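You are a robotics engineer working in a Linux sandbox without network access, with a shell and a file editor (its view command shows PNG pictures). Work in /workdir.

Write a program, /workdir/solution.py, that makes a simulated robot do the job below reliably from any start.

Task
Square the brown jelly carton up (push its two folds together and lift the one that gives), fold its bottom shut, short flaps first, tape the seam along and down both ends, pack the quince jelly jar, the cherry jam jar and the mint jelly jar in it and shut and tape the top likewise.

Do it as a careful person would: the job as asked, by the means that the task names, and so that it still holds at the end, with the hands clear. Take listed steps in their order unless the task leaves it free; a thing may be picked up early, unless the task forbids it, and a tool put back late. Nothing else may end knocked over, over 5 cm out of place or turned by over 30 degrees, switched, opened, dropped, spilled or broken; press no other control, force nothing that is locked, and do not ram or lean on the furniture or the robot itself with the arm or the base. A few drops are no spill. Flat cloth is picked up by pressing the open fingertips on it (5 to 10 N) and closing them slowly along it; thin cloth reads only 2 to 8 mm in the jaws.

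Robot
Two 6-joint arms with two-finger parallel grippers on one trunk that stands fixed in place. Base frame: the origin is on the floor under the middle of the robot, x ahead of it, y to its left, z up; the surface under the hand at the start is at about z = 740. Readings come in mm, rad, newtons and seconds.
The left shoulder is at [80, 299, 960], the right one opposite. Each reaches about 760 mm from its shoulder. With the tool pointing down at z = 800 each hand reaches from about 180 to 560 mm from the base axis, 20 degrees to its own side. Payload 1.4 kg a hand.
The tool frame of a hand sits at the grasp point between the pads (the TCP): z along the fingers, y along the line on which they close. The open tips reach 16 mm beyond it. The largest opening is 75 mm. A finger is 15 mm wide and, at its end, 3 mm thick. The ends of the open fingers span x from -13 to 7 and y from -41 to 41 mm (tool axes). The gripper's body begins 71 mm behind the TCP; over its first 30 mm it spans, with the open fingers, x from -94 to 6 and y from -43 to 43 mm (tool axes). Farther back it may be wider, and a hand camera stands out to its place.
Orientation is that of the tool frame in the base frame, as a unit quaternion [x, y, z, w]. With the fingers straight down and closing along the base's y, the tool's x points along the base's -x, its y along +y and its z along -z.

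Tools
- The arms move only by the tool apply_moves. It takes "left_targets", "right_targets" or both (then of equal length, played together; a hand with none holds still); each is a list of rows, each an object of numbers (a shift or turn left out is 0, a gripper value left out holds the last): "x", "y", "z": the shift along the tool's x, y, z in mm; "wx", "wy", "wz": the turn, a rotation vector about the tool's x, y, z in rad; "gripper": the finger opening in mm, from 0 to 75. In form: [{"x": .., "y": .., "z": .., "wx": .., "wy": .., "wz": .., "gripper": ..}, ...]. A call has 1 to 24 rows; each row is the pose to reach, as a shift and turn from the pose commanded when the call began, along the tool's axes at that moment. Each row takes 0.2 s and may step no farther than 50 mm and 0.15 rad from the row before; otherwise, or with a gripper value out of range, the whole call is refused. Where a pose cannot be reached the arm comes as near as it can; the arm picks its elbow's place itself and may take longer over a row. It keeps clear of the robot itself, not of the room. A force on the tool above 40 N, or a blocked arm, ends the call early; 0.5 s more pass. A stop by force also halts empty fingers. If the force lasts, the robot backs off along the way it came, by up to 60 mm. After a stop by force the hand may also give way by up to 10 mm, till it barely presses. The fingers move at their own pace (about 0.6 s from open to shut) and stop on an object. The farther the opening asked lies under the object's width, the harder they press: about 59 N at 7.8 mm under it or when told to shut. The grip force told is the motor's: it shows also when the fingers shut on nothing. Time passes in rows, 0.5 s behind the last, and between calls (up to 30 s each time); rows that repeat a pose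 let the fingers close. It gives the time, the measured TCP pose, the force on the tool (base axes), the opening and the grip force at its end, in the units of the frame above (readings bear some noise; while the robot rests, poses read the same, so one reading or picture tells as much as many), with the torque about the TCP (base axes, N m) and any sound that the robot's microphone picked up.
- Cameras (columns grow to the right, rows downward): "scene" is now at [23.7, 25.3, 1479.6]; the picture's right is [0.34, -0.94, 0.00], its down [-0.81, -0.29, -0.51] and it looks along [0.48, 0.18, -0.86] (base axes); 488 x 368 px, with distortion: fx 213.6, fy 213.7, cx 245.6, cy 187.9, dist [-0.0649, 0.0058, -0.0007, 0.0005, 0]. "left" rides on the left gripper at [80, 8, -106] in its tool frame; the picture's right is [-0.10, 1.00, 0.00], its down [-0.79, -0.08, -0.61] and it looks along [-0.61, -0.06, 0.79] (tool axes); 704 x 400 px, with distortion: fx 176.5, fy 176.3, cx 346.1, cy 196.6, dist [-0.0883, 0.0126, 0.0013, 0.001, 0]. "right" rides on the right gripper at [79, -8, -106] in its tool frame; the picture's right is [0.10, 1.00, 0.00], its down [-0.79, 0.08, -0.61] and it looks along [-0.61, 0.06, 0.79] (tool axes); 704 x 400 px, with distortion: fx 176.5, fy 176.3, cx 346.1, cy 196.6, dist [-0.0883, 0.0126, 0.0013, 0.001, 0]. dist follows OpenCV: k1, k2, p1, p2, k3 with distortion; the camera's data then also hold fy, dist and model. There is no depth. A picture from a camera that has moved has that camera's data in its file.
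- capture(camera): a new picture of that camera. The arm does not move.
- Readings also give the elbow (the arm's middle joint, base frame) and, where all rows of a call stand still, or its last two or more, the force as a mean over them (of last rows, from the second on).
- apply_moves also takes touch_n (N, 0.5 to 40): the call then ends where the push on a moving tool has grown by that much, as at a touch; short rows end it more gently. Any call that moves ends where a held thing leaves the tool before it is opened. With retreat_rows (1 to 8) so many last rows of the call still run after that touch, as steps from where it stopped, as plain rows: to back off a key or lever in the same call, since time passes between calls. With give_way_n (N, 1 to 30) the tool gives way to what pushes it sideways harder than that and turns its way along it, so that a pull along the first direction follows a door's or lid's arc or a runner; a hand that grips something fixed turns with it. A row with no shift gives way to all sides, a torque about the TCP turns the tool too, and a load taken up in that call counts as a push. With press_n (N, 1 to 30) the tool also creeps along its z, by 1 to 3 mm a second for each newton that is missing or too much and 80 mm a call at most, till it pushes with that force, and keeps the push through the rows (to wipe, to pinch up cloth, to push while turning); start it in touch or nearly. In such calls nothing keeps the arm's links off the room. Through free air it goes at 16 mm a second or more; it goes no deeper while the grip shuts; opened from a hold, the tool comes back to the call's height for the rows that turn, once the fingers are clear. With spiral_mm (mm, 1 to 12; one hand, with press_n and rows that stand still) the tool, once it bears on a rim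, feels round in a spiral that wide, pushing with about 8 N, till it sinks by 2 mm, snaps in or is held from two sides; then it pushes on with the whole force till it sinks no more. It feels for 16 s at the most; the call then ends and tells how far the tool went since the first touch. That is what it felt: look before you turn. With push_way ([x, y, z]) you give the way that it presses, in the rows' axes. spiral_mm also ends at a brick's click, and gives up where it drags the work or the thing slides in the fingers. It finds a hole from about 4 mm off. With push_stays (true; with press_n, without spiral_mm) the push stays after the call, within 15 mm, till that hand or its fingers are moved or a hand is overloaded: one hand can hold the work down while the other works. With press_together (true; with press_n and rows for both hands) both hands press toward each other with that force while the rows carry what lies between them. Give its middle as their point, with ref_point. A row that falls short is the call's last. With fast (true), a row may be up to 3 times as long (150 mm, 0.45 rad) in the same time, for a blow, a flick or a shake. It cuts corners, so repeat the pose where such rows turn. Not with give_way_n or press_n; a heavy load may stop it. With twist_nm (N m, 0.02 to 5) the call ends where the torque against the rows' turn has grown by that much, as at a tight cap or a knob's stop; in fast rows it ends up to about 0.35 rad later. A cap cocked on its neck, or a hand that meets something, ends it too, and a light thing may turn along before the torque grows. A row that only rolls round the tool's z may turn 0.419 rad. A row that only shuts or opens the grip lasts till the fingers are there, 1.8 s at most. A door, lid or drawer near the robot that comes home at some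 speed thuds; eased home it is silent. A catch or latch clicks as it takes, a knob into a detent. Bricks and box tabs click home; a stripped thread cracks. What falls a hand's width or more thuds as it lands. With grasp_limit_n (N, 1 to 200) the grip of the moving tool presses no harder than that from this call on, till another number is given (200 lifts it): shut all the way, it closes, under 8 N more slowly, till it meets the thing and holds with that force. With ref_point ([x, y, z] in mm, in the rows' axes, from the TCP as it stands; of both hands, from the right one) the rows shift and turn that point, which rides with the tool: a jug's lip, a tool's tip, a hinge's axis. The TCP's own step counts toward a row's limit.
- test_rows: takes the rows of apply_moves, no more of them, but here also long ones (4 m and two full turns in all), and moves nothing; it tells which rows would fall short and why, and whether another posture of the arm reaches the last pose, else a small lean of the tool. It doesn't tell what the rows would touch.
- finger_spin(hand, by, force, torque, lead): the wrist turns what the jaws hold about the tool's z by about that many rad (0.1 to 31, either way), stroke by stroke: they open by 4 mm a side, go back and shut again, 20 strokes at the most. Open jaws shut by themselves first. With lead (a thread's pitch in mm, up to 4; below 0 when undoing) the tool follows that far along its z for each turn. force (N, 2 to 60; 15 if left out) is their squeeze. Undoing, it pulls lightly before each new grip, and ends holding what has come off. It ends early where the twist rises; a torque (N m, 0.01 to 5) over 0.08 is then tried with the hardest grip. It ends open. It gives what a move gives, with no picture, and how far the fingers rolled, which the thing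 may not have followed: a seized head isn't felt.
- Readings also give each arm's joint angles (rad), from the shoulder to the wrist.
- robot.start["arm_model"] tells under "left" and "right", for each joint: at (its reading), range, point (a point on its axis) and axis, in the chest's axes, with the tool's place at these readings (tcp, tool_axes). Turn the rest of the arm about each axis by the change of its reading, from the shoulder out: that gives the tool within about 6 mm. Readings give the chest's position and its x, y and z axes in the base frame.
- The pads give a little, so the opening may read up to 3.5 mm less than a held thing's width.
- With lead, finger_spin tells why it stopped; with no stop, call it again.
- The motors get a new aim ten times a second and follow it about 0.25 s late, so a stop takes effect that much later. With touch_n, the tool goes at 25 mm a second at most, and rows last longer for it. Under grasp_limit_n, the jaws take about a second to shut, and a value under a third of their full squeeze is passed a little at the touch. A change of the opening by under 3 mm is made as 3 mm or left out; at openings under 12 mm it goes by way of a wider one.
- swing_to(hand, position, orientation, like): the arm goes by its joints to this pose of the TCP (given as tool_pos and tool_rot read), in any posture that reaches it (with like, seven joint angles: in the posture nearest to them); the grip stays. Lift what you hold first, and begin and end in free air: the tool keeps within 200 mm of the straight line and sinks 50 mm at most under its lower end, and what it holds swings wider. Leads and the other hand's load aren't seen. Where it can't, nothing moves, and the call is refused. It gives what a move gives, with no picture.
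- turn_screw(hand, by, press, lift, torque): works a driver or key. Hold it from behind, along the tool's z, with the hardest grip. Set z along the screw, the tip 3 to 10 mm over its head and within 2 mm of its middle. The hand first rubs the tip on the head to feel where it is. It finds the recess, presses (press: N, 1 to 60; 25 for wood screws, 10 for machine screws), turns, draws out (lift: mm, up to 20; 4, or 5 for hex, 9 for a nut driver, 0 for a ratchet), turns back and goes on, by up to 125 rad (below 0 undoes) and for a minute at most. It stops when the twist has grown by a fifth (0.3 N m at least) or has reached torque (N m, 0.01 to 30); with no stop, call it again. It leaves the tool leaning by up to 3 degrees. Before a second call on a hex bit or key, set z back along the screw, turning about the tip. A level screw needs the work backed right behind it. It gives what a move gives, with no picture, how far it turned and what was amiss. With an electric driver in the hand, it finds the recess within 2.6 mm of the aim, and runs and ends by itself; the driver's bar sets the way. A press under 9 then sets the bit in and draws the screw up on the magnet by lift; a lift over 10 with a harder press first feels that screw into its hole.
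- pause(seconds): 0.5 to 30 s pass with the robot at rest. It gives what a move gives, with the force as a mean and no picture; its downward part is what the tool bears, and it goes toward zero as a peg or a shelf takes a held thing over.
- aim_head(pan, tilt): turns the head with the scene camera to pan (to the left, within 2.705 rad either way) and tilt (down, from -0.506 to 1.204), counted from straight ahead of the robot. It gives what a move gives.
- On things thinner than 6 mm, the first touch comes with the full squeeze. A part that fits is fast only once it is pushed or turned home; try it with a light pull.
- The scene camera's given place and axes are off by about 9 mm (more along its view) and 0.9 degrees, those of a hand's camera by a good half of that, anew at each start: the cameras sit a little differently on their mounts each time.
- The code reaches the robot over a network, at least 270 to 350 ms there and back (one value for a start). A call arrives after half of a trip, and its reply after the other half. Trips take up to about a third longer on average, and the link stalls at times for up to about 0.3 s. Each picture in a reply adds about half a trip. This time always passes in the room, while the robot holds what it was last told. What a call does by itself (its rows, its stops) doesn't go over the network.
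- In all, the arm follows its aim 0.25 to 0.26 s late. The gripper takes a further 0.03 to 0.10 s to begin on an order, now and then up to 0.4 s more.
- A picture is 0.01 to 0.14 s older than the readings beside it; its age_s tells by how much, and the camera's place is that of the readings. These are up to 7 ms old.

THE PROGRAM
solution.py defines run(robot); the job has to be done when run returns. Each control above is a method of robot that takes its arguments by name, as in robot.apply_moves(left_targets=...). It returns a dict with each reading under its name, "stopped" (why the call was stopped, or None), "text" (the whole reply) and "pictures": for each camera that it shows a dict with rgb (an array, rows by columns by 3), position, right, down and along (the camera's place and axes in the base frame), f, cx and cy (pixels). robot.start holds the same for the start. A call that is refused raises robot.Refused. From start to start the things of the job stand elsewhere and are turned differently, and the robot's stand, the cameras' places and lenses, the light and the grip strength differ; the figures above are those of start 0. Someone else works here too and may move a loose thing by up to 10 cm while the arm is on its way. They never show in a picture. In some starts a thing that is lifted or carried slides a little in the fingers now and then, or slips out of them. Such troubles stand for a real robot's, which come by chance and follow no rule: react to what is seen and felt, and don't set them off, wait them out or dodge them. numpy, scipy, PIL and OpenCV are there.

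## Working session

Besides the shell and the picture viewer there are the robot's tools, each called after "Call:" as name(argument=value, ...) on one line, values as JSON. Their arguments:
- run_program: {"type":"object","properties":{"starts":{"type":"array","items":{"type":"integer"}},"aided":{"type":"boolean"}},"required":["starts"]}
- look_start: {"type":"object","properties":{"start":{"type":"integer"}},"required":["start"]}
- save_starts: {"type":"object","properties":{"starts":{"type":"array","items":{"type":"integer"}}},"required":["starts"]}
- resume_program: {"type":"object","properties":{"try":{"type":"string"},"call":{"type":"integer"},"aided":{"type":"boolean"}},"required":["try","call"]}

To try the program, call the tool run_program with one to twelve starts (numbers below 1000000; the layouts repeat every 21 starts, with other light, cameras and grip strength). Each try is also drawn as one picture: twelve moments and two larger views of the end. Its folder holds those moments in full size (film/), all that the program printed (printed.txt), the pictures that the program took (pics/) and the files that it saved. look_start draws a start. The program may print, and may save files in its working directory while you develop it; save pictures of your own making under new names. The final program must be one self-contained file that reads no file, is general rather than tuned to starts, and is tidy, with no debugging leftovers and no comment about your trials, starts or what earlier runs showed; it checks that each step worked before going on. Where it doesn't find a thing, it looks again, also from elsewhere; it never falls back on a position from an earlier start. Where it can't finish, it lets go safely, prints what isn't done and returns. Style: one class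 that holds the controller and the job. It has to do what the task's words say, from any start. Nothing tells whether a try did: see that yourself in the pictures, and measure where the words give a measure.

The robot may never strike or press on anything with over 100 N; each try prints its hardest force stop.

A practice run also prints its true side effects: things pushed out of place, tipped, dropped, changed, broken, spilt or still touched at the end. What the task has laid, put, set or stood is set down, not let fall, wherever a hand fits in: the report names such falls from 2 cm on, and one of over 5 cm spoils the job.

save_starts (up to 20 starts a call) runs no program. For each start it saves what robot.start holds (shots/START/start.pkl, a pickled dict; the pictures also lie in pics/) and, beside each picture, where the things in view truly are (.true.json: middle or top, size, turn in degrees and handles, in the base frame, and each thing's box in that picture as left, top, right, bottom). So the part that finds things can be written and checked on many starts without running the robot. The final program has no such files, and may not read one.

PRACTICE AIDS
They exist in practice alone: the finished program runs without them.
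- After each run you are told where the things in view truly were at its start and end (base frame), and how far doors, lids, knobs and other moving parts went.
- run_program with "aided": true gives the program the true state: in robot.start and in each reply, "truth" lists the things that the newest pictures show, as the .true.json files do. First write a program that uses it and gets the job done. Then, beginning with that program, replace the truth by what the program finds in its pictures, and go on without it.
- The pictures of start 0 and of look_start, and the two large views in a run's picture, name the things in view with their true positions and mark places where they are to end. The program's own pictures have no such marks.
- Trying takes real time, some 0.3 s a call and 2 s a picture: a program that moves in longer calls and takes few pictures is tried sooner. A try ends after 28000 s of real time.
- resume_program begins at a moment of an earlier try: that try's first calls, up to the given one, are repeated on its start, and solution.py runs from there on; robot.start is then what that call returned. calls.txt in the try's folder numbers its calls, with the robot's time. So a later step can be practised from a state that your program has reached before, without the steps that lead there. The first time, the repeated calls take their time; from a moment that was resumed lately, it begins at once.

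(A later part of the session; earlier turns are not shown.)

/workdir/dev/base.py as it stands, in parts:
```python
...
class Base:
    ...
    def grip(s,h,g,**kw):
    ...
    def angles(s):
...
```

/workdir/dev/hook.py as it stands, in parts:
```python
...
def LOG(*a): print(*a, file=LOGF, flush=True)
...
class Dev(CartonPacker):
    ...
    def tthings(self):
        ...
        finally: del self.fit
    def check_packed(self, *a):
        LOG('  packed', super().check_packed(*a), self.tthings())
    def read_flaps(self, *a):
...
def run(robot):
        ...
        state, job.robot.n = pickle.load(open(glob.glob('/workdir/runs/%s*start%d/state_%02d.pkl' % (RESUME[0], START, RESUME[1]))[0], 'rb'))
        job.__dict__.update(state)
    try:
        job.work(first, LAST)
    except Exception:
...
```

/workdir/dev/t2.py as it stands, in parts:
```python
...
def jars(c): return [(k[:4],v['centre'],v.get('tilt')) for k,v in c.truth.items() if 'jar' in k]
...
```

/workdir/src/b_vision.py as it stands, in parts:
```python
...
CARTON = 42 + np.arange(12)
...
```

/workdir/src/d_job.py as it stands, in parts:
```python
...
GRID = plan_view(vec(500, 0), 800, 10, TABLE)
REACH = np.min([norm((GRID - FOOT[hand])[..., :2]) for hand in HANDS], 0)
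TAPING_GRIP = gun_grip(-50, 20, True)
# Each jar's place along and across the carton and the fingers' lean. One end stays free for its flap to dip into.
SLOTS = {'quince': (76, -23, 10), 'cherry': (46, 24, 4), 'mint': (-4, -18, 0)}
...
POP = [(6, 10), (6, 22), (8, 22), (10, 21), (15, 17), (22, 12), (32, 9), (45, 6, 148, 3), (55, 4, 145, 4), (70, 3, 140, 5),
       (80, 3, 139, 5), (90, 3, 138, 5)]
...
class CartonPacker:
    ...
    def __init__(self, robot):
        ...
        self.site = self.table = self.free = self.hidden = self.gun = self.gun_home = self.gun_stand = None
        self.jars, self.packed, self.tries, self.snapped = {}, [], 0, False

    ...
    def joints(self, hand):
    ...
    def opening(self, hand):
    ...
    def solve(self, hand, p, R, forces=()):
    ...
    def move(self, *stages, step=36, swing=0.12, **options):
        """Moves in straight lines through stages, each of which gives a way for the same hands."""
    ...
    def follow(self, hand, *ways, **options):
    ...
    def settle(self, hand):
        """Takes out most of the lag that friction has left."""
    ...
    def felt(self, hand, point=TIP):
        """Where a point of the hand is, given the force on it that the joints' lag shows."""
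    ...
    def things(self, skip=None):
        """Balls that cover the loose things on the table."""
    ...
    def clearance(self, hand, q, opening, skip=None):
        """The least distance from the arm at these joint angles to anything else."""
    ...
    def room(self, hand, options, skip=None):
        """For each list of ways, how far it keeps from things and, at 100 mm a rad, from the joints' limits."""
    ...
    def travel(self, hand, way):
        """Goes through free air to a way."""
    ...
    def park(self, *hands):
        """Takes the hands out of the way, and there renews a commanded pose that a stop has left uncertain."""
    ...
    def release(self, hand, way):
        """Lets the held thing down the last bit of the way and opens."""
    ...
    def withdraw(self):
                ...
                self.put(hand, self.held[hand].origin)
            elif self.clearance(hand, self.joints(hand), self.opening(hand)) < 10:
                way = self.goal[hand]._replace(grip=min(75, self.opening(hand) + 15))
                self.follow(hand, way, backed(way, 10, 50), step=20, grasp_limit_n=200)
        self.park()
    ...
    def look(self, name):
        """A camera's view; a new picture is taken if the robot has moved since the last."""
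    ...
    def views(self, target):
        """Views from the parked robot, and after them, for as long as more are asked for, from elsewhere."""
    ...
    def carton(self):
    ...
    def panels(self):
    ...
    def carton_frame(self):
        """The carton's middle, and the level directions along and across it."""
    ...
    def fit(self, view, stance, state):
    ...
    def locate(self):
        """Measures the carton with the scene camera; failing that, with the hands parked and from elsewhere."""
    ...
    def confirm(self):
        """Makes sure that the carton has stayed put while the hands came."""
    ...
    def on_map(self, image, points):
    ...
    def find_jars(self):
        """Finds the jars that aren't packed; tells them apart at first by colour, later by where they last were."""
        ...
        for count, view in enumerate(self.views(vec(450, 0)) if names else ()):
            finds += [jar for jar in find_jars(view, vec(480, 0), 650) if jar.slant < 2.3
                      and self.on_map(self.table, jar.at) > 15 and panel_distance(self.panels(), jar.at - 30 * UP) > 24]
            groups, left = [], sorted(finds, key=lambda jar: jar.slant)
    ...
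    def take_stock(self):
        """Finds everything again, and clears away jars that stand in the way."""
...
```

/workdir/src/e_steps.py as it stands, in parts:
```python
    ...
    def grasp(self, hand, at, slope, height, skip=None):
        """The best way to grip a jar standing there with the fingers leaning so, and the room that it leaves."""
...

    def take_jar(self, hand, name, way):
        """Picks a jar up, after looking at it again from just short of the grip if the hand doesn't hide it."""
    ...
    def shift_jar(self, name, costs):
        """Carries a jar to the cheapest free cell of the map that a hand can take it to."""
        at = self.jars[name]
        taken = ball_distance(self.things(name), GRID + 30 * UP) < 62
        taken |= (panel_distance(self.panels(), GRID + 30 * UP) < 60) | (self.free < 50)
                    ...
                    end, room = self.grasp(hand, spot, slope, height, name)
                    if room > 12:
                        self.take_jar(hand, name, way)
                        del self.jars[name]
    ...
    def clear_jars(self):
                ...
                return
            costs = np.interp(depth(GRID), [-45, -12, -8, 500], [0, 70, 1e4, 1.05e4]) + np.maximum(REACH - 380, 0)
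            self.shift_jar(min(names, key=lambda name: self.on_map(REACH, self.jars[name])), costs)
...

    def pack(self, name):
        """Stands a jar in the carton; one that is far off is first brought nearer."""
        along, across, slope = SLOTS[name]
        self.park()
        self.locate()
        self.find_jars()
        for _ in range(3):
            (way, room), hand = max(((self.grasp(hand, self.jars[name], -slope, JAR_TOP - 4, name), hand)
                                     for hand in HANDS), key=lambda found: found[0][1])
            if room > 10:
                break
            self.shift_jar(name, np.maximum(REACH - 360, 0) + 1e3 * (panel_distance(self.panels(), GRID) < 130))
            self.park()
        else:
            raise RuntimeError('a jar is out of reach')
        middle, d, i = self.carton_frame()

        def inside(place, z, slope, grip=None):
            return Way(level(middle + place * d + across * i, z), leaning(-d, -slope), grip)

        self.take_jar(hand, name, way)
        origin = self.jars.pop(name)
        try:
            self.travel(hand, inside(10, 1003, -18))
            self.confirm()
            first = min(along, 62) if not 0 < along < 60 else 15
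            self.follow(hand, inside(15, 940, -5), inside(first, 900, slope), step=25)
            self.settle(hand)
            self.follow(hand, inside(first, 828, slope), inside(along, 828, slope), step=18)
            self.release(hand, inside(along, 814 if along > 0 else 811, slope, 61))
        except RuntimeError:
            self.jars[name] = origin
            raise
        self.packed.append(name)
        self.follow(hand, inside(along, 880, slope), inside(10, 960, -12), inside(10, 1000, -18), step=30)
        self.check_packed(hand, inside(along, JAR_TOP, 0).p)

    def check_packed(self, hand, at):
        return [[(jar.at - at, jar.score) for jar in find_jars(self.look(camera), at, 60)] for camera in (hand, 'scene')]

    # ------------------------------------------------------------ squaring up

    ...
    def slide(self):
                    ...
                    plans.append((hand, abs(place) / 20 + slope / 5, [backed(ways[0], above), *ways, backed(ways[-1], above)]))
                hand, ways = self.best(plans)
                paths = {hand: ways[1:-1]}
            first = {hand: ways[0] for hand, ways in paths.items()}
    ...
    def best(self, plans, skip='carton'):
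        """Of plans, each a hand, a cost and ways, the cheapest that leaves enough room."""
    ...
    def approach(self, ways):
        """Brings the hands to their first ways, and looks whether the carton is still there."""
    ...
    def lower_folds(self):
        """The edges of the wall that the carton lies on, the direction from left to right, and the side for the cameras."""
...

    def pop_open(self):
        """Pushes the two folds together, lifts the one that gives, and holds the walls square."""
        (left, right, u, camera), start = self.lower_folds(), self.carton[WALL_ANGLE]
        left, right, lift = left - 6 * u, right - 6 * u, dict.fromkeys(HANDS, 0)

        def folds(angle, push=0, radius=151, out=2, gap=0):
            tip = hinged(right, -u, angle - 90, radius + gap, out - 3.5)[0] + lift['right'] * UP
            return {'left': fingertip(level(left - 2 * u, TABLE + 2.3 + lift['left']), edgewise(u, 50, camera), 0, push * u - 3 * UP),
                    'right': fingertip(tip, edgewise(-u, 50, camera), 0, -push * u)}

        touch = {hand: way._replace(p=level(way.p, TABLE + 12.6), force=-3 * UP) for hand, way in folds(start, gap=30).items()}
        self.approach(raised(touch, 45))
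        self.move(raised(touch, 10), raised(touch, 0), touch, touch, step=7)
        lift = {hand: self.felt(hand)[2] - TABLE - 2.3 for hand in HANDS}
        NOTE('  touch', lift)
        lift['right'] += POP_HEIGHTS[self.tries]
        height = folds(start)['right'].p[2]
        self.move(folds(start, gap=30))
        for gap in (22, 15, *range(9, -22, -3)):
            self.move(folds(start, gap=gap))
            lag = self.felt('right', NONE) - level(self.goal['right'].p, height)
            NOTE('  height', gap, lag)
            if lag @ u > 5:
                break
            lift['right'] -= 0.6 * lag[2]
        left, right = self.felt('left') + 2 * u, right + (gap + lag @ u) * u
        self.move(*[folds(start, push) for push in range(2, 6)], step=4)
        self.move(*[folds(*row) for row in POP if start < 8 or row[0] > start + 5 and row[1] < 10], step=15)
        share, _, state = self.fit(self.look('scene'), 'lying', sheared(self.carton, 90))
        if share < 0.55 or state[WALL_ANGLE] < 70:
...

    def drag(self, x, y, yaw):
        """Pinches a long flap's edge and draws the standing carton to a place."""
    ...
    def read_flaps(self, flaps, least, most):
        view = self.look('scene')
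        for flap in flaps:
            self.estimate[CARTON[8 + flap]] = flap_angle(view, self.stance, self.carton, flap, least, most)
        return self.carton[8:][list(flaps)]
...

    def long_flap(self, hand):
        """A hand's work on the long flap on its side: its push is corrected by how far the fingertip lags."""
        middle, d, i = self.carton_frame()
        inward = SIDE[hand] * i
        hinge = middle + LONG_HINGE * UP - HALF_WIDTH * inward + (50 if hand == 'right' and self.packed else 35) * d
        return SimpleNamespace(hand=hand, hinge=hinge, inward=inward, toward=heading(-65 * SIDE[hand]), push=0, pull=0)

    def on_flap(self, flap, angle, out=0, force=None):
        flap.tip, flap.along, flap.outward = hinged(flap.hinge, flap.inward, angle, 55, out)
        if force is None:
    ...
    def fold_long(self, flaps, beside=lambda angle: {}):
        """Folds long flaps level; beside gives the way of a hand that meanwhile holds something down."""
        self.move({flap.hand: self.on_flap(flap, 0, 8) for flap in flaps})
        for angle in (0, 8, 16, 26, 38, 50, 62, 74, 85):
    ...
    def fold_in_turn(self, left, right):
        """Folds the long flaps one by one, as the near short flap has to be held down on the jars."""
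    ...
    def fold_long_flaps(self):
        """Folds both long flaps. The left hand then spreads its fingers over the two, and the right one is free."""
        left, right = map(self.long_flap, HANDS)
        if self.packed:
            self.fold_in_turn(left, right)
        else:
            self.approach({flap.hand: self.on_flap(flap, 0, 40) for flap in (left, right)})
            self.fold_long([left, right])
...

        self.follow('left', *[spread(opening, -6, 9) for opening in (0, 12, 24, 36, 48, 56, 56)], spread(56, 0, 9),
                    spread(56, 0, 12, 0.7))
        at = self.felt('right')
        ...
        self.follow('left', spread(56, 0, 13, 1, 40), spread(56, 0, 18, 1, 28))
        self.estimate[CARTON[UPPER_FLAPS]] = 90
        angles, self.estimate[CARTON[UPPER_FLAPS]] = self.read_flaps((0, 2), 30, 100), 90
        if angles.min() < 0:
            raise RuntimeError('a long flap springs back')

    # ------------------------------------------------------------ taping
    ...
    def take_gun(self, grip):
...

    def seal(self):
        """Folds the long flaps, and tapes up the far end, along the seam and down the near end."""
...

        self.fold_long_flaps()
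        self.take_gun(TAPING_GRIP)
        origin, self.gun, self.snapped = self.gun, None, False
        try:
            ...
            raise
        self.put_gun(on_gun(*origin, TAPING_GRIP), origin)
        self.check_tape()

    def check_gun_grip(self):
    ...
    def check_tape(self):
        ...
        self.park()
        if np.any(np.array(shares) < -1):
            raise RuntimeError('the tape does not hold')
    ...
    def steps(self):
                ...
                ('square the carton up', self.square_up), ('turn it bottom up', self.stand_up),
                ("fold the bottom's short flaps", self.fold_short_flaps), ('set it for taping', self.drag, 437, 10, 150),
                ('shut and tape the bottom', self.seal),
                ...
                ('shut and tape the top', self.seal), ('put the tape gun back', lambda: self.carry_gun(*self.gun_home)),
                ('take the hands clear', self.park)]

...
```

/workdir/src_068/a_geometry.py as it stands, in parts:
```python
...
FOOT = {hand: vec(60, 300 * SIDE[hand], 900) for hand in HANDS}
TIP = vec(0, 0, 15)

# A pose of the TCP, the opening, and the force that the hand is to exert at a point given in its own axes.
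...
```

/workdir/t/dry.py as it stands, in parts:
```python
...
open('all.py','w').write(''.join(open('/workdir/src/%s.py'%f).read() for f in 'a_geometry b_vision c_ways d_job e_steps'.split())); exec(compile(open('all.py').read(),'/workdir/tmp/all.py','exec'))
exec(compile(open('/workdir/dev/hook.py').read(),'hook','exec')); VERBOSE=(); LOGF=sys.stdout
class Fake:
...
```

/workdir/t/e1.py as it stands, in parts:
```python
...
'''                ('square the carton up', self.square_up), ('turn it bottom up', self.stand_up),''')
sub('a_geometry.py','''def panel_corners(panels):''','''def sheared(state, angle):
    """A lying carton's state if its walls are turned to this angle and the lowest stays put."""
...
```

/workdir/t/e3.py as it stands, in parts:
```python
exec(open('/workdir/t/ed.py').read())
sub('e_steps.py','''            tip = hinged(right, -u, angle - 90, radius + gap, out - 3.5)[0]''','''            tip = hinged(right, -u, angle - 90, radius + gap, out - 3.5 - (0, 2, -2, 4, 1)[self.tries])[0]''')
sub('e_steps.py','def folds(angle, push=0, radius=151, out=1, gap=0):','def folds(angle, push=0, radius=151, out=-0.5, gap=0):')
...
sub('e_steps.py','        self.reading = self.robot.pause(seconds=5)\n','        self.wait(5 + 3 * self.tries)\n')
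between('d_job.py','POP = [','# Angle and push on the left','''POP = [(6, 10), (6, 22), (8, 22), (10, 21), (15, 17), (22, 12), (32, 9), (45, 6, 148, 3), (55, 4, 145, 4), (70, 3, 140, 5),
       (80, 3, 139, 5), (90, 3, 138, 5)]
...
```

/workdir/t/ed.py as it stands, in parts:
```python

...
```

```bash
cd /workdir; python3 - <<'E'
exec(open('t/ed.py').read())
between('e_steps.py',"    def pop_open(self):","        share, _, state = self.fit(self.look('scene'), 'lying', sheared(self.carton, 90))",'''    def pop_open(self):
        """Pushes the two folds together, lifts the one that gives, and holds the walls square."""
        (left, right, u, camera), start = self.lower_folds(), self.carton[WALL_ANGLE]
        stop, right, rise = level(left - 8 * u, TABLE + TIP_CORNER), right - 6 * u, 0

        def folds(angle, push=0, radius=151, out=2.5, gap=0):
            tip = hinged(right, -u, angle - 90, radius + gap, out - 3.5)[0] + rise * UP
            return {'left': fingertip(stop, edgewise(u, 50, camera), 0, push * u - 3 * UP),
                    'right': fingertip(tip, edgewise(-u, 50, camera), 0, -push * u)}

        # The right fingertip has to meet its fold within 2 mm in height, so it first feels for the table.
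        touch = folds(start, gap=30)
        touch['right'] = touch['right']._replace(p=level(touch['right'].p, touch['left'].p[2]), force=-3 * UP)
        self.approach(raised(touch, 45))
        self.move(raised(touch, 10), raised(touch, 0), touch, touch, step=7)
        rise = self.felt('right')[2] - stop[2] + (self.tries + 1) % 3 - 1
        height = folds(start)['right'].p[2]
        self.move(folds(start, gap=30))
        for gap in (22, 15, *range(9, -25, -3)):
            self.move(folds(start, gap=gap))
            lag = self.felt('right', NONE) - level(self.goal['right'].p, height)
            if lag @ u > 5:
                break
            rise -= 0.6 * lag[2]
        stop, right = self.felt('left') + UP, right + (gap + lag @ u) * u
        self.move(*[folds(start, push) for push in range(2, 6)], step=4)
        self.move(*[folds(*row) for row in POP if start < 8 or row[0] > start + 5 and row[1] < 10], step=15)
''')
sub('e_steps.py',"stop, right = self.felt('left') + UP,","stop, right = self.felt('left'),")
sub('a_geometry.py',"TIP = vec(0, 0, 15)\n","TIP, TIP_CORNER = vec(0, 0, 15), 2.3     # the fingertips, and how much lower their corner is when they lean\n")

# packing
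between('e_steps.py',"    def pack(self, name):","    # ------------------------------------------------------------ squaring up",'''    def pack(self, name):
        """Stands a jar in the carton; one that is far off is first brought nearer."""
        along, across, slope = SLOTS[name]
        self.park()
        self.locate()
        if self.tries and self.count_as_packed(name, map(self.look, ('scene', *HANDS))):
            return
        self.drag(345, 0, 180, 40)
        self.find_jars()
        for _ in range(3):
            (way, room), hand = max(((self.grasp(hand, self.jars[name], -slope, JAR_TOP - 4, name), hand)
                                     for hand in HANDS), key=lambda found: found[0][1])
            if room > 10:
                break
            self.shift_jar(name, AWKWARD + 1e3 * (panel_distance(self.panels(), GRID) < 130))
            self.park()
        else:
            raise RuntimeError('a jar is out of reach')
        middle, d, i = self.carton_frame()

        def inside(place, z, slope, grip=None):
            return Way(level(middle + place * d + across * i, z), leaning(-d, -slope), grip)

        self.take_jar(hand, name, way)
        origin = self.jars.pop(name)
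        try:
            self.travel(hand, inside(10, 1003, -18))
            self.confirm()
            first = min(along, 62) if not 0 < along < 60 else 15
            self.follow(hand, inside(15, 940, -5), inside(first, 900, slope), step=25)
            self.settle(hand)
            self.follow(hand, inside(first, 828, slope), inside(along, 828, slope), step=18)
            self.release(hand, inside(along, 814 if along > 0 else 811, slope, 61))
            self.follow(hand, inside(along, 880, slope), inside(10, 960, -12), inside(10, 1000, -18), step=30)
            if not self.count_as_packed(name, [self.look(hand)]) and not self.count_as_packed(name, self.views(middle)):
                raise RuntimeError('a jar does not stand in the carton')
        except RuntimeError:
            self.jars[name] = origin
            raise

    def place_in_carton(self, point):
        """A point's place along and across the upright carton, or None if it lies outside."""
        middle, d, i = self.carton_frame()
        place = vec(d, i) @ (point - middle)
        return place if self.stance == 'upright' and (np.abs(place) < (HALF_LENGTH, HALF_WIDTH)).all() else None

    def count_as_packed(self, name, views):
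        """Whether a view shows a jar in the carton besides those already packed."""
        for view in views:
            for jar in find_jars(view, self.carton, 130):
                place = self.place_in_carton(jar.at)
                if place is not None and all(norm(place - other) > 32 for other in self.packed.values()):
                    self.packed[name] = place
                    self.jars.pop(name, None)
                    return True
        return False

''')
sub('d_job.py',"self.jars, self.packed, self.tries, self.snapped = {}, [], 0, False","self.jars, self.packed, self.tries, self.snapped = {}, {}, 0, False")
sub('d_job.py',"TAPING_GRIP = gun_grip","AWKWARD = np.maximum(np.abs(REACH - 325) - 45, 0)   # how far a place is from the ring that is best reached\nTAPING_GRIP = gun_grip")
sub('e_steps.py',"[0, 70, 1e4, 1.05e4]) + np.maximum(REACH - 380, 0)","[0, 70, 1e4, 1.05e4]) + AWKWARD")
sub('e_steps.py',"taken = ball_distance(self.things(name), GRID + 30 * UP) < 62","taken = ball_distance(self.things(name), GRID + 30 * UP) < 68")
sub('d_job.py',"""            finds += [jar for jar in find_jars(view, vec(480, 0), 650) if jar.slant < 2.3
                      and self.on_map(self.table, jar.at) > 15 and panel_distance(self.panels(), jar.at - 30 * UP) > 24]""",
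"""            finds += [jar for jar in find_jars(view, vec(480, 0), 700) if jar.slant < 2.3
                      and max(self.on_map(self.table, jar.at + vec([0], [35]) * EX)) > 15
                      and panel_distance(self.panels(), jar.at - 30 * UP) > 24 and self.place_in_carton(jar.at) is None]""")

# drag with half folded flaps
between('e_steps.py',"    def drag(self, x, y, yaw):","            hand, ways = self.best(plans)\n            self.approach({hand: ways[0]})",'''    def drag(self, x, y, yaw, tolerance=14):
        """Pinches a long flap's edge and draws the standing carton to a place."""
        def pinch(state, side, place, slope, way_round):
            inward, angle = -side * heading(state[2] + 90), state[9 - side]
            hinge = carton_middle(self.stance, state) + LONG_HINGE * UP - HALF_WIDTH * inward + place * heading(state[2])
            return Way(hinged(hinge, inward, angle, FLAP - 23, -3.5)[0],
                       turn(cross(UP, inward), angle) @ leaning(way_round * heading(state[2]), slope), 45)

        for _ in range(4):
            self.park()
            self.locate()
            change = np.r_[self.site[:2] + (x, y) - self.carton[:2], yaw - self.carton[2], np.zeros(9)]
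            if norm(change[:2]) < tolerance and abs(change[2]) < tolerance / 2.8:
                return
            plans = []
            for hand, *grip in product(HANDS, (1, -1), (-60, 0, 60), (-15, 0, 15, 30), (1, -1)):
                ways = [pinch(state, *grip) for state in self.carton + np.linspace(0, 1, 7)[:, None] * change]
                plans.append((hand, abs(grip[1]) / 20, [backed(ways[0], 0, 58), *ways, backed(ways[-1], 0, 58)]))
''')

# long flaps
between('e_steps.py',"    def long_flap(self, hand):","    def on_flap(",'''    def long_flap(self, hand):
        """A hand's work on the long flap on its side: its push is corrected by how far the fingertip lags."""
        middle, d, i = self.carton_frame()
        inward = SIDE[hand] * i
        hinge = middle + LONG_HINGE * UP - HALF_WIDTH * inward + (50 if self.packed else 35) * d
        return SimpleNamespace(hand=hand, hinge=hinge, inward=inward, toward=heading(-65 * SIDE[hand]), push=0, pull=0,
                               start=max(self.carton[9 + SIDE[hand]] - 8, 0))

''')
between('e_steps.py',"        self.move({flap.hand: self.on_flap(flap, 0, 8) for flap in flaps})","            for flap in flaps:\n                lag",'''        self.move({flap.hand: self.on_flap(flap, flap.start, 8) for flap in flaps})
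        for angle in (0, 8, 16, 26, 38, 50, 62, 74, 85):
            ways = {flap.hand: self.on_flap(flap, max(angle, flap.start), 4 * (angle < flap.start)) for flap in flaps}
            self.move(ways | beside(angle))
''')
sub('e_steps.py',"""        if self.packed:
            self.fold_in_turn(left, right)
        else:
            self.approach({flap.hand: self.on_flap(flap, 0, 40) for flap in (left, right)})""","""        if self.packed and right.start < 15:
            self.fold_in_turn(left, right)
        else:
            self.approach({flap.hand: self.on_flap(flap, flap.start, 40) for flap in (left, right)})""")
sub('e_steps.py',"""        self.follow('left', *[spread(opening, -6, 9) for opening in (0, 12, 24, 36, 48, 56, 56)], spread(56, 0, 9),
                    spread(56, 0, 12, 0.7))""","""        self.follow('left', *[spread(opening, -15, 9) for opening in (0, 12, 24, 36, 48, 56, 56)], spread(56, -6, 9),
                    spread(56, 0, 9), spread(56, 0, 12, 0.7))""")
sub('e_steps.py',"""        self.estimate[CARTON[UPPER_FLAPS]] = 90
        angles, self.estimate[CARTON[UPPER_FLAPS]] = self.read_flaps((0, 2), 30, 100), 90
        if angles.min() < 0:
            raise RuntimeError('a long flap springs back')
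""","""        self.estimate[CARTON[UPPER_FLAPS]] = 90
        if self.read_flaps((0, 2), 30, 100).min() < 62:
            raise RuntimeError('a long flap springs back')
        self.estimate[CARTON[UPPER_FLAPS]] = 90
""")
between('e_steps.py',"    def seal(self):","        middle, d, i = self.carton_frame()\n        top, drift",'''    def seal(self, x):
        """Shuts the long flaps and tapes them."""
        self.take_stock()
        self.carry_gun(*self.gun_stand)
        if self.tries:
            self.read_flaps((0, 2), 0, 90)
        self.drag(x, 10, 150, 14 if self.carton[8] < 20 else 30)
        try:
            self.fold_long_flaps()
            self.tape()
        except RuntimeError:
            self.estimate[CARTON[[8, 10]]] = np.minimum(self.carton[[8, 10]], 45)
            raise
        self.check_tape()

    def tape(self):
        """Takes the gun and tapes up the far end, along the seam and down the near end."""
''')
sub('e_steps.py',"        self.fold_long_flaps()\n        self.take_gun(TAPING_GRIP)\n","        self.take_gun(TAPING_GRIP)\n")
sub('e_steps.py',"origin), origin)\n        self.check_tape()\n" if 0 else "        self.put_gun(on_gun(*origin, TAPING_GRIP), origin)\n        self.check_tape()\n","        self.put_gun(on_gun(*origin, TAPING_GRIP), origin)\n")
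sub('e_steps.py',"> 99:","> 9:")
sub('e_steps.py',"np.array(shares) < -1","np.array(shares) < 0.5")
between('e_steps.py',"                (\"fold the bottom's short flaps\"","                ('take the hands clear'","""                ("fold the bottom's short flaps", self.fold_short_flaps), ('shut and tape the bottom', self.seal, 437),
                ('turn the carton upright', self.turn_upright),
                *[(f'pack the {name} jar', self.pack, name) for name in SLOTS],
                ("fold the top's short flaps", self.fold_short_flaps), ('shut and tape the top', self.seal, 450),
                ('put the tape gun back', lambda: self.carry_gun(*self.gun_home)),
""")
sub('d_job.py',"""            elif self.clearance(hand, self.joints(hand), self.opening(hand)) < 10:
                way = self.goal[hand]._replace(grip=min(75, self.opening(hand) + 15))
                self.follow(hand, way, backed(way, 10, 50), step=20, grasp_limit_n=200)""","""            elif self.clearance(hand, self.joints(hand), self.opening(hand)) < 25:
                way = self.goal[hand]._replace(grip=min(75, self.opening(hand) + 15))
                away = [way for way in (backed(way, 10, 50), backed(way, 80, 50)) if self.solve(hand, *way[:2])[1] > -0.1]
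                self.follow(hand, way, *away, step=20, grasp_limit_n=200)""")
s=open('dev/hook.py').read()
s=s.replace("""    def check_packed(self, *a):
        LOG('  packed', super().check_packed(*a), self.tthings())""","""    def count_as_packed(self, *a):
        r = super().count_as_packed(*a); LOG('  packed', r, self.packed, self.tthings()); return r""")
s=s.replace("        job.__dict__.update(state)\n","        job.__dict__.update(state)\n        if isinstance(job.packed, list): job.packed = {n: vec(*SLOTS[n][:2]) for n in job.packed}\n")
open('dev/hook.py','w').write(s)
E
cat t/dry.py | head -70
```

```text
import os,sys,pickle,json
os.chdir('/workdir/tmp')
open('all.py','w').write(''.join(open('/workdir/src/%s.py'%f).read() for f in 'a_geometry b_vision c_ways d_job e_steps'.split())); exec(compile(open('all.py').read(),'/workdir/tmp/all.py','exec'))
exec(compile(open('/workdir/dev/hook.py').read(),'hook','exec')); VERBOSE=(); LOGF=sys.stdout
class Fake:
    Refused=ValueError
    def __init__(s,k):
        s.start=pickle.load(open('/workdir/shots/%d/start.pkl'%min(k,19),'rb')); s.r={k:v for k,v in s.start.items() if k!='pictures'}; s.r['text']=''; s.r['stopped']=None; s.n=0; s.truth=[]
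    def apply_moves(s,**kw):
        s.n+=1; s.r=dict(s.r); J=s.job
        for h in HANDS:
            rows=kw.get(h+'_targets')
            if not rows: continue
            a=np.array([[0]*6]+[[r[k] for k in('x','y','z','wx','wy','wz')] for r in rows]); R=rodrigues(a[:,3:])
            assert norm(np.diff(a[:,:3],axis=0)).max()<50 and angle_between(R[1:],R[:-1]).max()<.15
            q=J.command[h].copy()
            for _ in range(3): q=J.command[h]+torques(h,q,J.loads(h)+[(J.goal[h].point,-J.goal[h].force)])/STIFFNESS
            s.r[h+'_joint angles']=np.insert(q,2,0)
            for r in rows:
                if 'gripper' in r: s.r[h+'_grip_width']=max(r['gripper'],{35:52,200:22}.get(kw.get('grasp_limit_n'),0) if J.picking else 0)
        s.r['clock']+=0.2*len(a)+0.7; return s.r
    def pause(s,seconds): return s.r
    def swing_to(s,**k): return s.r
    def aim_head(s,**k): return s.r
LOW=np.full(GRID.shape[:2]+(30,),2000.)
class Dry(Dev):
    picking=False; record=True
    def look(s,name): return SimpleNamespace(name=name)
    def fit(s,v,stance,state): return 1,stance,state
    def check_gun_grip(s): pass
    def locate(s): s.guesses=[]
    def confirm(s): pass
    def find_jars(s): pass
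    def find_gun(s): pass
    def read_flaps(s,flaps,a,b): return np.full(len(flaps),90)
    def pick(s,hand,way,*a):
        s.picking=True; Dev.pick(s,hand,way,*a); s.picking=False
    def note(s,hand,q):
        c,r=s.balls(hand,q,s.opening(hand))
        if s.index in RECORD:
            for p,rr in zip(c,r):
                if p[2]-rr<840:
                    dd=np.maximum(norm((GRID-p)[...,:2])-27,0); LOW[...,s.index]=np.minimum(LOW[...,s.index],np.where(dd<rr,p[2]-np.sqrt(np.maximum(rr*rr-dd*dd,0)),2000))
        if s.index in RECORD:
            g=(ball_distance(s.things(),c)-r).min()
            if g<s.near[0]: s.near=(g,hand,chain(hand,q)[0])
    def aim(s,hand,q,forces=()):
        s.note(hand,q); return Dev.aim(s,hand,q,forces)
    def attempt(s,step,*a):
        s.near=(99,); s.index+=1; name=CartonPacker.steps(s)[s.index][0]; t=s.reading['clock']; c=time.process_time()
        if step.__name__ in('find_flat_carton','calibrate','survey'): s.park(); return
        r=CartonPacker.attempt(s,s.logged(step),*a)
        if s.index==3: print('stand',s.gun_stand and (s.gun_stand[0],bearing(s.gun_stand[1][:,0]).round()))
        if s.near[0]<5 or not QUIET: print('== %d %s %.0fs cpu %.1f'%(s.index,name,s.reading['clock']-t,time.process_time()-c),s.near if s.near[0]<15 else '')
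        return r
RECORD=(7,8,9,10,12,16,17); QUIET=False
def dry(k,flat,jars,gun,site=(0,0),table=None,free=None,first=0,last=99):
    F=Fake(k); J=F.job=Dry(F)
    J.estimate[CARTON]=np.r_[flat,2,np.zeros(8)]; J.jars={n:level(p,JAR_TOP) for n,p in jars.items()}; J.gun=J.gun_home=(level(gun,GUN_HEIGHT),lying_axes(gun[2]))
    J.site=vec(*site,0); J.hidden=np.zeros(GRID.shape[:2],bool); J.floor=TABLE
    x,y,_=np.moveaxis(GRID,-1,0); J.table=np.clip(np.min([x-180,950-x,700-abs(y)],0),0,None) if table is None else table; J.free=J.table if free is None else free
    globals()['find_jars']=lambda v,m,h:[SimpleNamespace(at=a,score=1) for a in J.jars.values()]
    globals()['find_gun']=lambda v,m,h:[SimpleNamespace(at=J.gun[0],axes=J.gun[1])]
    globals()['taped']=lambda *a:1
    J.work(first,last); return J
if __name__=='__main__':
    J=dry(6,(460,-47,-104),dict(quince=(517,249),cherry=(635,-6),mint=(336,-267)),(539,-406,10))
    print(J.reading['clock']); pickle.dump(LOW,open('low.pkl','wb'))
```

```bash
cd /workdir; sed -i 's/\[backed(ways\[0\], 0, 58), \*ways, backed(ways\[-1\], 0, 58)\]/[backed(ways[0], 0, 62), *ways, backed(ways[-1], 0, 62)]/' src/e_steps.py
python3 - <<'E'
s=open('t/dry.py').read()
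s=s.replace("    def locate(s): s.guesses=[]","    def locate(s): s.guesses=[]\n    def count_as_packed(s,name,views):\n        if name in s.jars: return False\n        s.packed[name]=0; return True")
s=s.replace("RECORD=(7,8,9,10,12,16,17)","RECORD=(7,8,9,11,15)")
open('t/dry.py','w').write(s)
E
time python3 t/dry.py | grep -v -E 'pick|release|width|route|taped' | cut -c1-170; ls t | tr '\n' ' '
```

```text
stand (array([ 460., -520.,  769.]), np.float64(30.0))
== 3 find a place for the tape gun 0s cpu 0.3 
== 4 make room 87s cpu 1.8 
== 5 lay the tape gun ready 19s cpu 0.1 
  fit 1.00 [420.  53. -90.  90.]
== 7 square the carton up 48s cpu 2.3 
== 8 turn it bottom up 30s cpu 0.8 
== 9 fold the bottom's short flaps 21s cpu 0.2 
== 10 shut and tape the bottom 168s cpu 2.3 
== 11 turn the carton upright 55s cpu 1.4 
== 12 pack the quince jar 25s cpu 0.2 
== 13 pack the cherry jar 30s cpu 0.3 
== 14 pack the mint jar 29s cpu 0.2 
== 15 fold the top's short flaps 45s cpu 0.6 
== 16 shut and tape the top 188s cpu 2.3 
== 17 put the tape gun back 19s cpu 0.2 
== 18 take the hands clear 0s cpu 0.0 
770.0999999999991
ba.py ba2.py ba3.py ba4.py ba5.py c.py cal.py dry.py e1.py e2.py e3.py ed.py f14.py g1.py g2.py k1.py k2.py lib.py new.py p1.py pop.py pop.sh t1.py t10.py t2.py t3.py t4.py t5.py t6.py t7.py t8.py t9.py tip.py tip2.py v2.py z.py 
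real	0m14.835s
user	0m13.745s
sys	0m0.381s
```

```bash
cd /workdir; cat > t/dryall.py <<'E'
import sys; ks=[int(a) for a in sys.argv[1:]]
__name__='x'; exec(open('/workdir/t/dry.py').read())
QUIET=True
import io
for k in ks:
    T={}
    for cam in ('scene','left','right'):
        for t in json.load(open('/workdir/shots/%d/pics/000_%s.true.json'%(k,cam)))['things']: T[t['name']]=t
    t=T['brown jelly carton inside']; flat=np.r_[(np.array(t['top'])+turn(UP,t['yaw'])@[75,44,0])[:2],t['yaw']]
    jars={n:[T[x]['centre'][:2] for x in T if x.startswith(n)] for n in SLOTS}
    g=T.get('blue tape gun')
    if not g or not all(jars.values()): print(k,'missing',jars,g); continue
    jars={n:v[0] for n,v in jars.items()}
    print('#### %d'%k,flat,jars,g['centre'],g['yaw'])
    LOGF=io.StringIO()
    J=dry(k,flat,jars,(*g['centre'][:2],g['yaw']))
    print('\n'.join(l[:200] for l in LOGF.getvalue().split('\n') if 'TROUBLE' in l or 'LIMIT' in l or 'release' in l and 'width 52' in l and float(l.split()[5].strip('[]'))<800) if 0 else '\n'.join(l[:200] for l in LOGF.getvalue().split('\n') if 'TROUBLE' in l or 'LIMIT' in l), 'time',round(J.reading['clock']),flush=True)
E
(python3 t/dryall.py 0 1 3 4 5 6 7 8 > tmp/d1.txt 2>&1 &) ; python3 t/dryall.py 9 12 13 14 15 16 17 18 19 > tmp/d2.txt 2>&1; sleep 10; cat tmp/d1.txt tmp/d2.txt | cut -c1-200
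```

```text
0 missing {'quince': [[372.0, 409.0]], 'cherry': [[264.0, 201.0]], 'mint': [[477.0, -93.0]]} None
1 missing {'quince': [[481.0, 163.0]], 'cherry': [[571.0, 134.0]], 'mint': [[349.0, -183.0]]} None
3 missing {'quince': [[329.0, -117.0]], 'cherry': [[556.0, 61.0]], 'mint': [[435.0, -468.0]]} None
4 missing {'quince': [[346.0, 211.0]], 'cherry': [[486.0, 344.0]], 'mint': [[514.0, -170.0]]} None
5 missing {'quince': [[434.0, 376.0]], 'cherry': [[568.0, 309.0]], 'mint': [[321.0, -145.0]]} None
#### 6 [ 459.5  -47.4 -104. ] {'quince': [517.0, 249.0], 'cherry': [635.0, -6.0], 'mint': [336.0, -267.0]} [539.0, -406.0, 769.0] 10.0
stand (array([ 460., -520.,  769.]), np.float64(30.0))
 time 770
7 missing {'quince': [[488.0, 300.0]], 'cherry': [[666.0, 246.0]], 'mint': [[383.0, -269.0]]} None
8 missing {'quince': [[499.0, 202.0]], 'cherry': [[639.0, 112.0]], 'mint': [[588.0, -303.0]]} None
9 missing {'quince': [[501.0, 48.0]], 'cherry': [[308.0, -180.0]], 'mint': [[299.0, -549.0]]} None
12 missing {'quince': [[760.0, 237.0]], 'cherry': [[544.0, 261.0]], 'mint': [[490.0, -302.0]]} None
13 missing {'quince': [[332.0, 233.0]], 'cherry': [[479.0, 371.0]], 'mint': [[362.0, -189.0]]} None
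#### 14 [ 335.8    6.7 -179. ] {'quince': [594.0, 201.0], 'cherry': [392.0, 242.0], 'mint': [393.0, -243.0]} [539.0, -406.0, 769.0] 10.0
stand (array([ 460., -520.,  769.]), np.float64(30.0))
Gave up, as a jar is out of reach. Not done: pack the quince jar; pack the cherry jar; pack the mint jar; fold the top's short flaps; shut and tape the top; put the tape gun back; take the hands clear
TROUBLE #237 a jar is out of reach ['pack:1328']
TROUBLE #274 a jar is out of reach ['pack:1328']
TROUBLE #311 a jar is out of reach ['pack:1328']
TROUBLE #348 a jar is out of reach ['pack:1328']
TROUBLE #385 a jar is out of reach ['pack:1328'] time 811
15 missing {'quince': [[607.0, 189.0]], 'cherry': [[512.0, 142.0]], 'mint': [[268.0, -332.0]]} None
16 missing {'quince': [[440.0, 344.0]], 'cherry': [[648.0, 319.0]], 'mint': [[526.0, -114.0]]} None
#### 17 [515.7 -35.9 -94. ] {'quince': [378.0, 227.0], 'cherry': [695.0, 165.0], 'mint': [485.0, -277.0]} [539.0, -406.0, 769.0] 10.0
stand (array([ 460., -520.,  769.]), np.float64(30.0))
 time 766
18 missing {'quince': [[640.0, 177.0]], 'cherry': [[465.0, 223.0]], 'mint': [[316.0, -172.0]]} None
19 missing {'quince': [[526.0, 181.0]], 'cherry': [[671.0, 142.0]], 'mint': [[293.0, -161.0]]} None
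```

```bash
cd /workdir; python3 - <<'E'
s=open('t/dryall.py').read()
s=s.replace("    g=T.get('blue tape gun')\n","    g=T.get('blue tape gun') or dict(centre={1:(589,-556),3:(539,-606),9:(539,-706),8:(539,-506)}.get(k,(539,-306-100*(k%5))),yaw=10)\n")
s=s.replace("    print('\\n'.join(l[:200]","    open('/workdir/tmp/dry%d.txt'%k,'w').write(LOGF.getvalue())\n    print('\\n'.join(l[:200]",1)
open('t/dryall.py','w').write(s)
E
grep -n dry%d t/dryall.py | wc -l; python3 t/dryall.py 14 >/dev/null; grep -E 'pick|release' tmp/dry14.txt | head -24 | cut -c1-100
```

```text
1
  #3 pick left [392. 242. 785.] z [0.0, -0.0, -1.0] | 
  #9 release left [340. 540. 785.] width 52
  #15 pick right [ 393. -243.  785.] z [0.0, 0.0, -1.0] | 
  #21 release right [ 240. -520.  785.] width 52
  #27 pick left [594. 201. 792.] z [0.56, -0.1, -0.82] | 
  #34 release left [240. 600. 792.] width 52
  #62 pick right [ 492.8 -431.9  764. ] z [0.25, 0.04, -0.97] | 
  #68 release right [ 425.4 -560.2  764. ] width 22
  #140 pick right [ 425.4 -560.2  764. ] z [0.3, 0.17, -0.94] | 
  #175 release right [ 425.4 -560.2  764. ] width 22
  #202 pick left [240. 600. 792.] z [-0.28, 0.5, -0.82] | 
  #208 release left [240. 600. 792.] width 52
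  #214 pick left [240. 600. 792.] z [-0.28, 0.5, -0.82] | 
  #220 release left [240. 600. 792.] width 52
  #226 pick left [240. 600. 792.] z [-0.28, 0.5, -0.82] | 
  #232 release left [240. 600. 792.] width 52
  #239 pick left [240. 600. 792.] z [-0.28, 0.5, -0.82] | 
  #245 release left [240. 600. 792.] width 52
  #251 pick left [240. 600. 792.] z [-0.28, 0.5, -0.82] | 
  #257 release left [240. 600. 792.] width 52
  #263 pick left [240. 600. 792.] z [-0.28, 0.5, -0.82] | 
  #269 release left [240. 600. 792.] width 52
  #276 pick left [240. 600. 792.] z [-0.28, 0.5, -0.82] | 
  #282 release left [240. 600. 792.] width 52
```

```bash
cd /workdir; python3 - <<'E'
exec(open('t/ed.py').read())
sub('e_steps.py',"""                    if room > 12:
                        self.take_jar""","""                    if room > 12 and self.packing_grasp(name, spot)[2] > 20:
                        self.take_jar""")
sub('e_steps.py',"    def take_jar(self, hand, name, way):",'''    def packing_grasp(self, name, at):
        """The hand, the way and the room for gripping a jar by its lid, as the carton is narrow."""
        options = [(hand, *self.grasp(hand, at, -SLOTS[name][2], JAR_TOP - 4, name)) for hand in HANDS]
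        return max(options, key=lambda option: option[2])

    def take_jar(self, hand, name, way):''')
sub('e_steps.py',"""            (way, room), hand = max(((self.grasp(hand, self.jars[name], -slope, JAR_TOP - 4, name), hand)
                                     for hand in HANDS), key=lambda found: found[0][1])
""","""            hand, way, room = self.packing_grasp(name, self.jars[name])
""")
E
(python3 t/dryall.py 0 1 3 4 5 6 7 8 > tmp/d1.txt 2>&1 &) ; python3 t/dryall.py 9 12 13 14 15 16 17 18 19 > tmp/d2.txt 2>&1; sleep 5; cat tmp/d1.txt tmp/d2.txt | grep -v stand | cut -c1-170
```

```text
#### 0 [562.1 146.    8. ] {'quince': [372.0, 409.0], 'cherry': [264.0, 201.0], 'mint': [477.0, -93.0]} (539, -306) 10
 time 802
#### 1 [ 520. -213.  -90.] {'quince': [481.0, 163.0], 'cherry': [571.0, 134.0], 'mint': [349.0, -183.0]} (589, -556) 10
 time 762
#### 3 [ 513.8 -206.1  -83. ] {'quince': [329.0, -117.0], 'cherry': [556.0, 61.0], 'mint': [435.0, -468.0]} (539, -606) 10
 time 784
#### 4 [ 488.5   81.2 -124. ] {'quince': [346.0, 211.0], 'cherry': [486.0, 344.0], 'mint': [514.0, -170.0]} (539, -706) 10
Gave up, as no hand reaches there. Not done: lay the tape gun ready; calibrate there; square the carton up; turn it bottom up; fold the bottom's short flaps; shut and tap
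TROUBLE #52 no hand reaches there ['<lambda>:1836', 'carry_gun:1737', 'best:1421']
TROUBLE #53 no hand reaches there ['<lambda>:1836', 'carry_gun:1737', 'best:1421']
TROUBLE #54 no hand reaches there ['<lambda>:1836', 'carry_gun:1737', 'best:1421']
TROUBLE #55 no hand reaches there ['<lambda>:1836', 'carry_gun:1737', 'best:1421']
TROUBLE #56 no hand reaches there ['<lambda>:1836', 'carry_gun:1737', 'best:1421'] time 109
#### 5 [ 455.7   50.5 -110. ] {'quince': [434.0, 376.0], 'cherry': [568.0, 309.0], 'mint': [321.0, -145.0]} (539, -306) 10
 time 784
#### 6 [ 459.5  -47.4 -104. ] {'quince': [517.0, 249.0], 'cherry': [635.0, -6.0], 'mint': [336.0, -267.0]} [539.0, -406.0, 769.0] 10.0
 time 770
#### 7 [507.1 -39.3 -58. ] {'quince': [488.0, 300.0], 'cherry': [666.0, 246.0], 'mint': [383.0, -269.0]} (539, -506) 10
 time 778
#### 8 [ 426.7  -94.  -112. ] {'quince': [499.0, 202.0], 'cherry': [639.0, 112.0], 'mint': [588.0, -303.0]} (539, -506) 10
 time 784
#### 9 [ 511.  -286.4 -127. ] {'quince': [501.0, 48.0], 'cherry': [308.0, -180.0], 'mint': [299.0, -549.0]} (539, -706) 10
Gave up, as no hand reaches there. Not done: lay the tape gun ready; calibrate there; square the carton up; turn it bottom up; fold the bottom's short flaps; shut and tap
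TROUBLE #55 no hand reaches there ['<lambda>:1836', 'carry_gun:1737', 'best:1421']
TROUBLE #56 no hand reaches there ['<lambda>:1836', 'carry_gun:1737', 'best:1421']
TROUBLE #57 no hand reaches there ['<lambda>:1836', 'carry_gun:1737', 'best:1421']
TROUBLE #58 no hand reaches there ['<lambda>:1836', 'carry_gun:1737', 'best:1421']
TROUBLE #59 no hand reaches there ['<lambda>:1836', 'carry_gun:1737', 'best:1421'] time 119
#### 12 [452.4 -10.1 163. ] {'quince': [760.0, 237.0], 'cherry': [544.0, 261.0], 'mint': [490.0, -302.0]} (539, -506) 10
 time 790
#### 13 [ 465.5  105.5 -126. ] {'quince': [332.0, 233.0], 'cherry': [479.0, 371.0], 'mint': [362.0, -189.0]} (539, -606) 10
 time 782
#### 14 [ 335.8    6.7 -179. ] {'quince': [594.0, 201.0], 'cherry': [392.0, 242.0], 'mint': [393.0, -243.0]} [539.0, -406.0, 769.0] 10.0
 time 803
#### 15 [ 492.9 -230.2  -96. ] {'quince': [607.0, 189.0], 'cherry': [512.0, 142.0], 'mint': [268.0, -332.0]} (539, -306) 10
 time 796
#### 16 [455.2 112.3 179. ] {'quince': [440.0, 344.0], 'cherry': [648.0, 319.0], 'mint': [526.0, -114.0]} (539, -406) 10
 time 805
#### 17 [515.7 -35.9 -94. ] {'quince': [378.0, 227.0], 'cherry': [695.0, 165.0], 'mint': [485.0, -277.0]} [539.0, -406.0, 769.0] 10.0
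 time 766
#### 18 [ 468.9 -110.1  -75. ] {'quince': [640.0, 177.0], 'cherry': [465.0, 223.0], 'mint': [316.0, -172.0]} (539, -606) 10
 time 778
#### 19 [ 511.2 -126.8 -117. ] {'quince': [526.0, 181.0], 'cherry': [671.0, 142.0], 'mint': [293.0, -161.0]} (539, -706) 10
Gave up, as no hand reaches there. Not done: lay the tape gun ready; calibrate there; square the carton up; turn it bottom up; fold the bottom's short flaps; shut and tap
TROUBLE #41 no hand reaches there ['<lambda>:1836', 'carry_gun:1737', 'best:1421']
TROUBLE #42 no hand reaches there ['<lambda>:1836', 'carry_gun:1737', 'best:1421']
TROUBLE #43 no hand reaches there ['<lambda>:1836', 'carry_gun:1737', 'best:1421']
TROUBLE #44 no hand reaches there ['<lambda>:1836', 'carry_gun:1737', 'best:1421']
TROUBLE #45 no hand reaches there ['<lambda>:1836', 'carry_gun:1737', 'best:1421'] time 89
```

```bash
cd /workdir; cat > t/g3.py <<'E'
__name__='x'; exec(open('/workdir/t/dry.py').read())
for s in (1,3,4,5,7,8,9,14):
    S,_=pickle.load(open('/workdir/runs/068_start%d/state_05.pkl'%s,'rb'))
    T=S['table']>0; P=GRID[T]; print(s,'table x',P[:,0].min(),P[:,0].max(),'y',P[:,1].min(),P[:,1].max(),'stand',S['gun_stand'][0],bearing(S['gun_stand'][1][:,0]).round())
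S,_=pickle.load(open('/workdir/runs/068_start9/state_05.pkl','rb'))
F=Fake(9); J=F.job=Dry(F); J.__dict__.update(S); J.robot=F
J.gun=(vec(539,-706,769),lying_axes(10))
for place, slope, ahead in product((-50,-100), (0, 15, 30, 45,55), (False, True)):
    ways = [on_gun(*pose, gun_grip(place, slope, ahead)) for pose in (J.gun, J.gun_stand)]
    ways+=[backed(w,35,65) for w in ways]
    print(place,slope,ahead,J.room('right',[[w] for w in ways],'gun'),[round(100*J.solve('right',w.p,w.R)[1]) for w in ways])
E
python3 t/g3.py
```

```text
1 table x 190.0 1060.0 y -800.0 530.0 stand [ 500. -560.  769.] 30.0
3 table x 190.0 990.0 y -800.0 440.0 stand [ 600. -360.  769.] 60.0
4 table x 190.0 1040.0 y -650.0 750.0 stand [ 600. -440.  769.] 45.0
5 table x 190.0 980.0 y -690.0 700.0 stand [ 480. -520.  769.] 30.0
7 table x 190.0 1000.0 y -750.0 640.0 stand [ 460. -520.  769.] 30.0
8 table x 190.0 990.0 y -800.0 550.0 stand [ 460. -520.  769.] 45.0
9 table x 190.0 1020.0 y -800.0 360.0 stand [ 600. -460.  769.] 45.0
14 table x 190.0 970.0 y -750.0 650.0 stand [ 500. -520.  769.] 30.0
-50 0 False [-104.3  -40.5 -119.   -56.8] [-104, -40, -119, -57]
-50 0 True [-54.3  -6.7 -70.3 -24.1] [-54, -7, -70, -24]
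-50 15 False [-67.3 -14.9 -74.5 -26.9] [-67, -15, -74, -27]
-50 15 True [-23.9  22.8 -30.1  -0.3] [-24, 26, -30, 0]
-50 30 False [-32.7  28.7 -32.7  -2. ] [-33, 37, -33, -2]
-50 30 True [-40.   22.7 -60.4  37.6] [4, 31, 10, 38]
-50 45 False [ -1.5  32.2 -43.3  43.7] [-2, 66, 31, 44]
-50 45 True [ -1.9   0.1 -59.9  46.4] [-2, 34, 11, 46]
-50 55 False [-40.    0.4 -35.4  52.2] [57, 62, 68, 52]
-50 55 True [ -8.1 -33.3 -70.9  23.4] [-8, 34, 9, 51]
-100 0 False [-74.9 -19.9 -90.4 -36.9] [-75, -20, -90, -37]
-100 0 True [-30.2  23.7 -46.8 -11. ] [-30, 29, -47, -11]
-100 15 False [-41.6  15.3 -50.6 -13.3] [-42, 15, -51, -13]
-100 15 True [ -4.1  22.7 -12.1  17.8] [-4, 36, -12, 18]
-100 30 False [-11.2  28.7 -14.4  20.3] [-11, 54, -14, 20]
-100 30 True [-74.3  22.7 -61.8  31.2] [13, 42, 20, 31]
-100 45 False [-51.9  32.2 -44.7  32.8] [54, 67, 56, 33]
-100 45 True [-86.    0.1 -80.    4.2] [12, 47, 24, 33]
-100 55 False [-55.5   0.4 -60.   32.5] [68, 60, 64, 32]
-100 55 True [ -94.9  -33.3 -100.     0. ] [8, 51, 24, 27]
```

```bash
cd /workdir; python3 - <<'E'
import cv2,numpy as np,glob
a=[cv2.resize(cv2.imread('/workdir/runs/068_start%d/map.png'%s),None,fx=2,fy=2,interpolation=0) for s in (9,3,1,4)]
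f=sorted(glob.glob('/workdir/runs/068_start9/pics/*_right.png')); g=sorted(glob.glob('/workdir/runs/068_start9/pics/*_scene.png'))
import json
r=[x for x in f if abs(json.load(open(x[:-3]+'json'))['position'][1]+430)<30][0]
b=np.hstack([cv2.imread(r),cv2.resize(cv2.imread(g[-1]),(584,400))])
cv2.imwrite('/workdir/tmp/m.png',np.vstack([np.hstack(a),b]))
E
```

```text
(no output)
```

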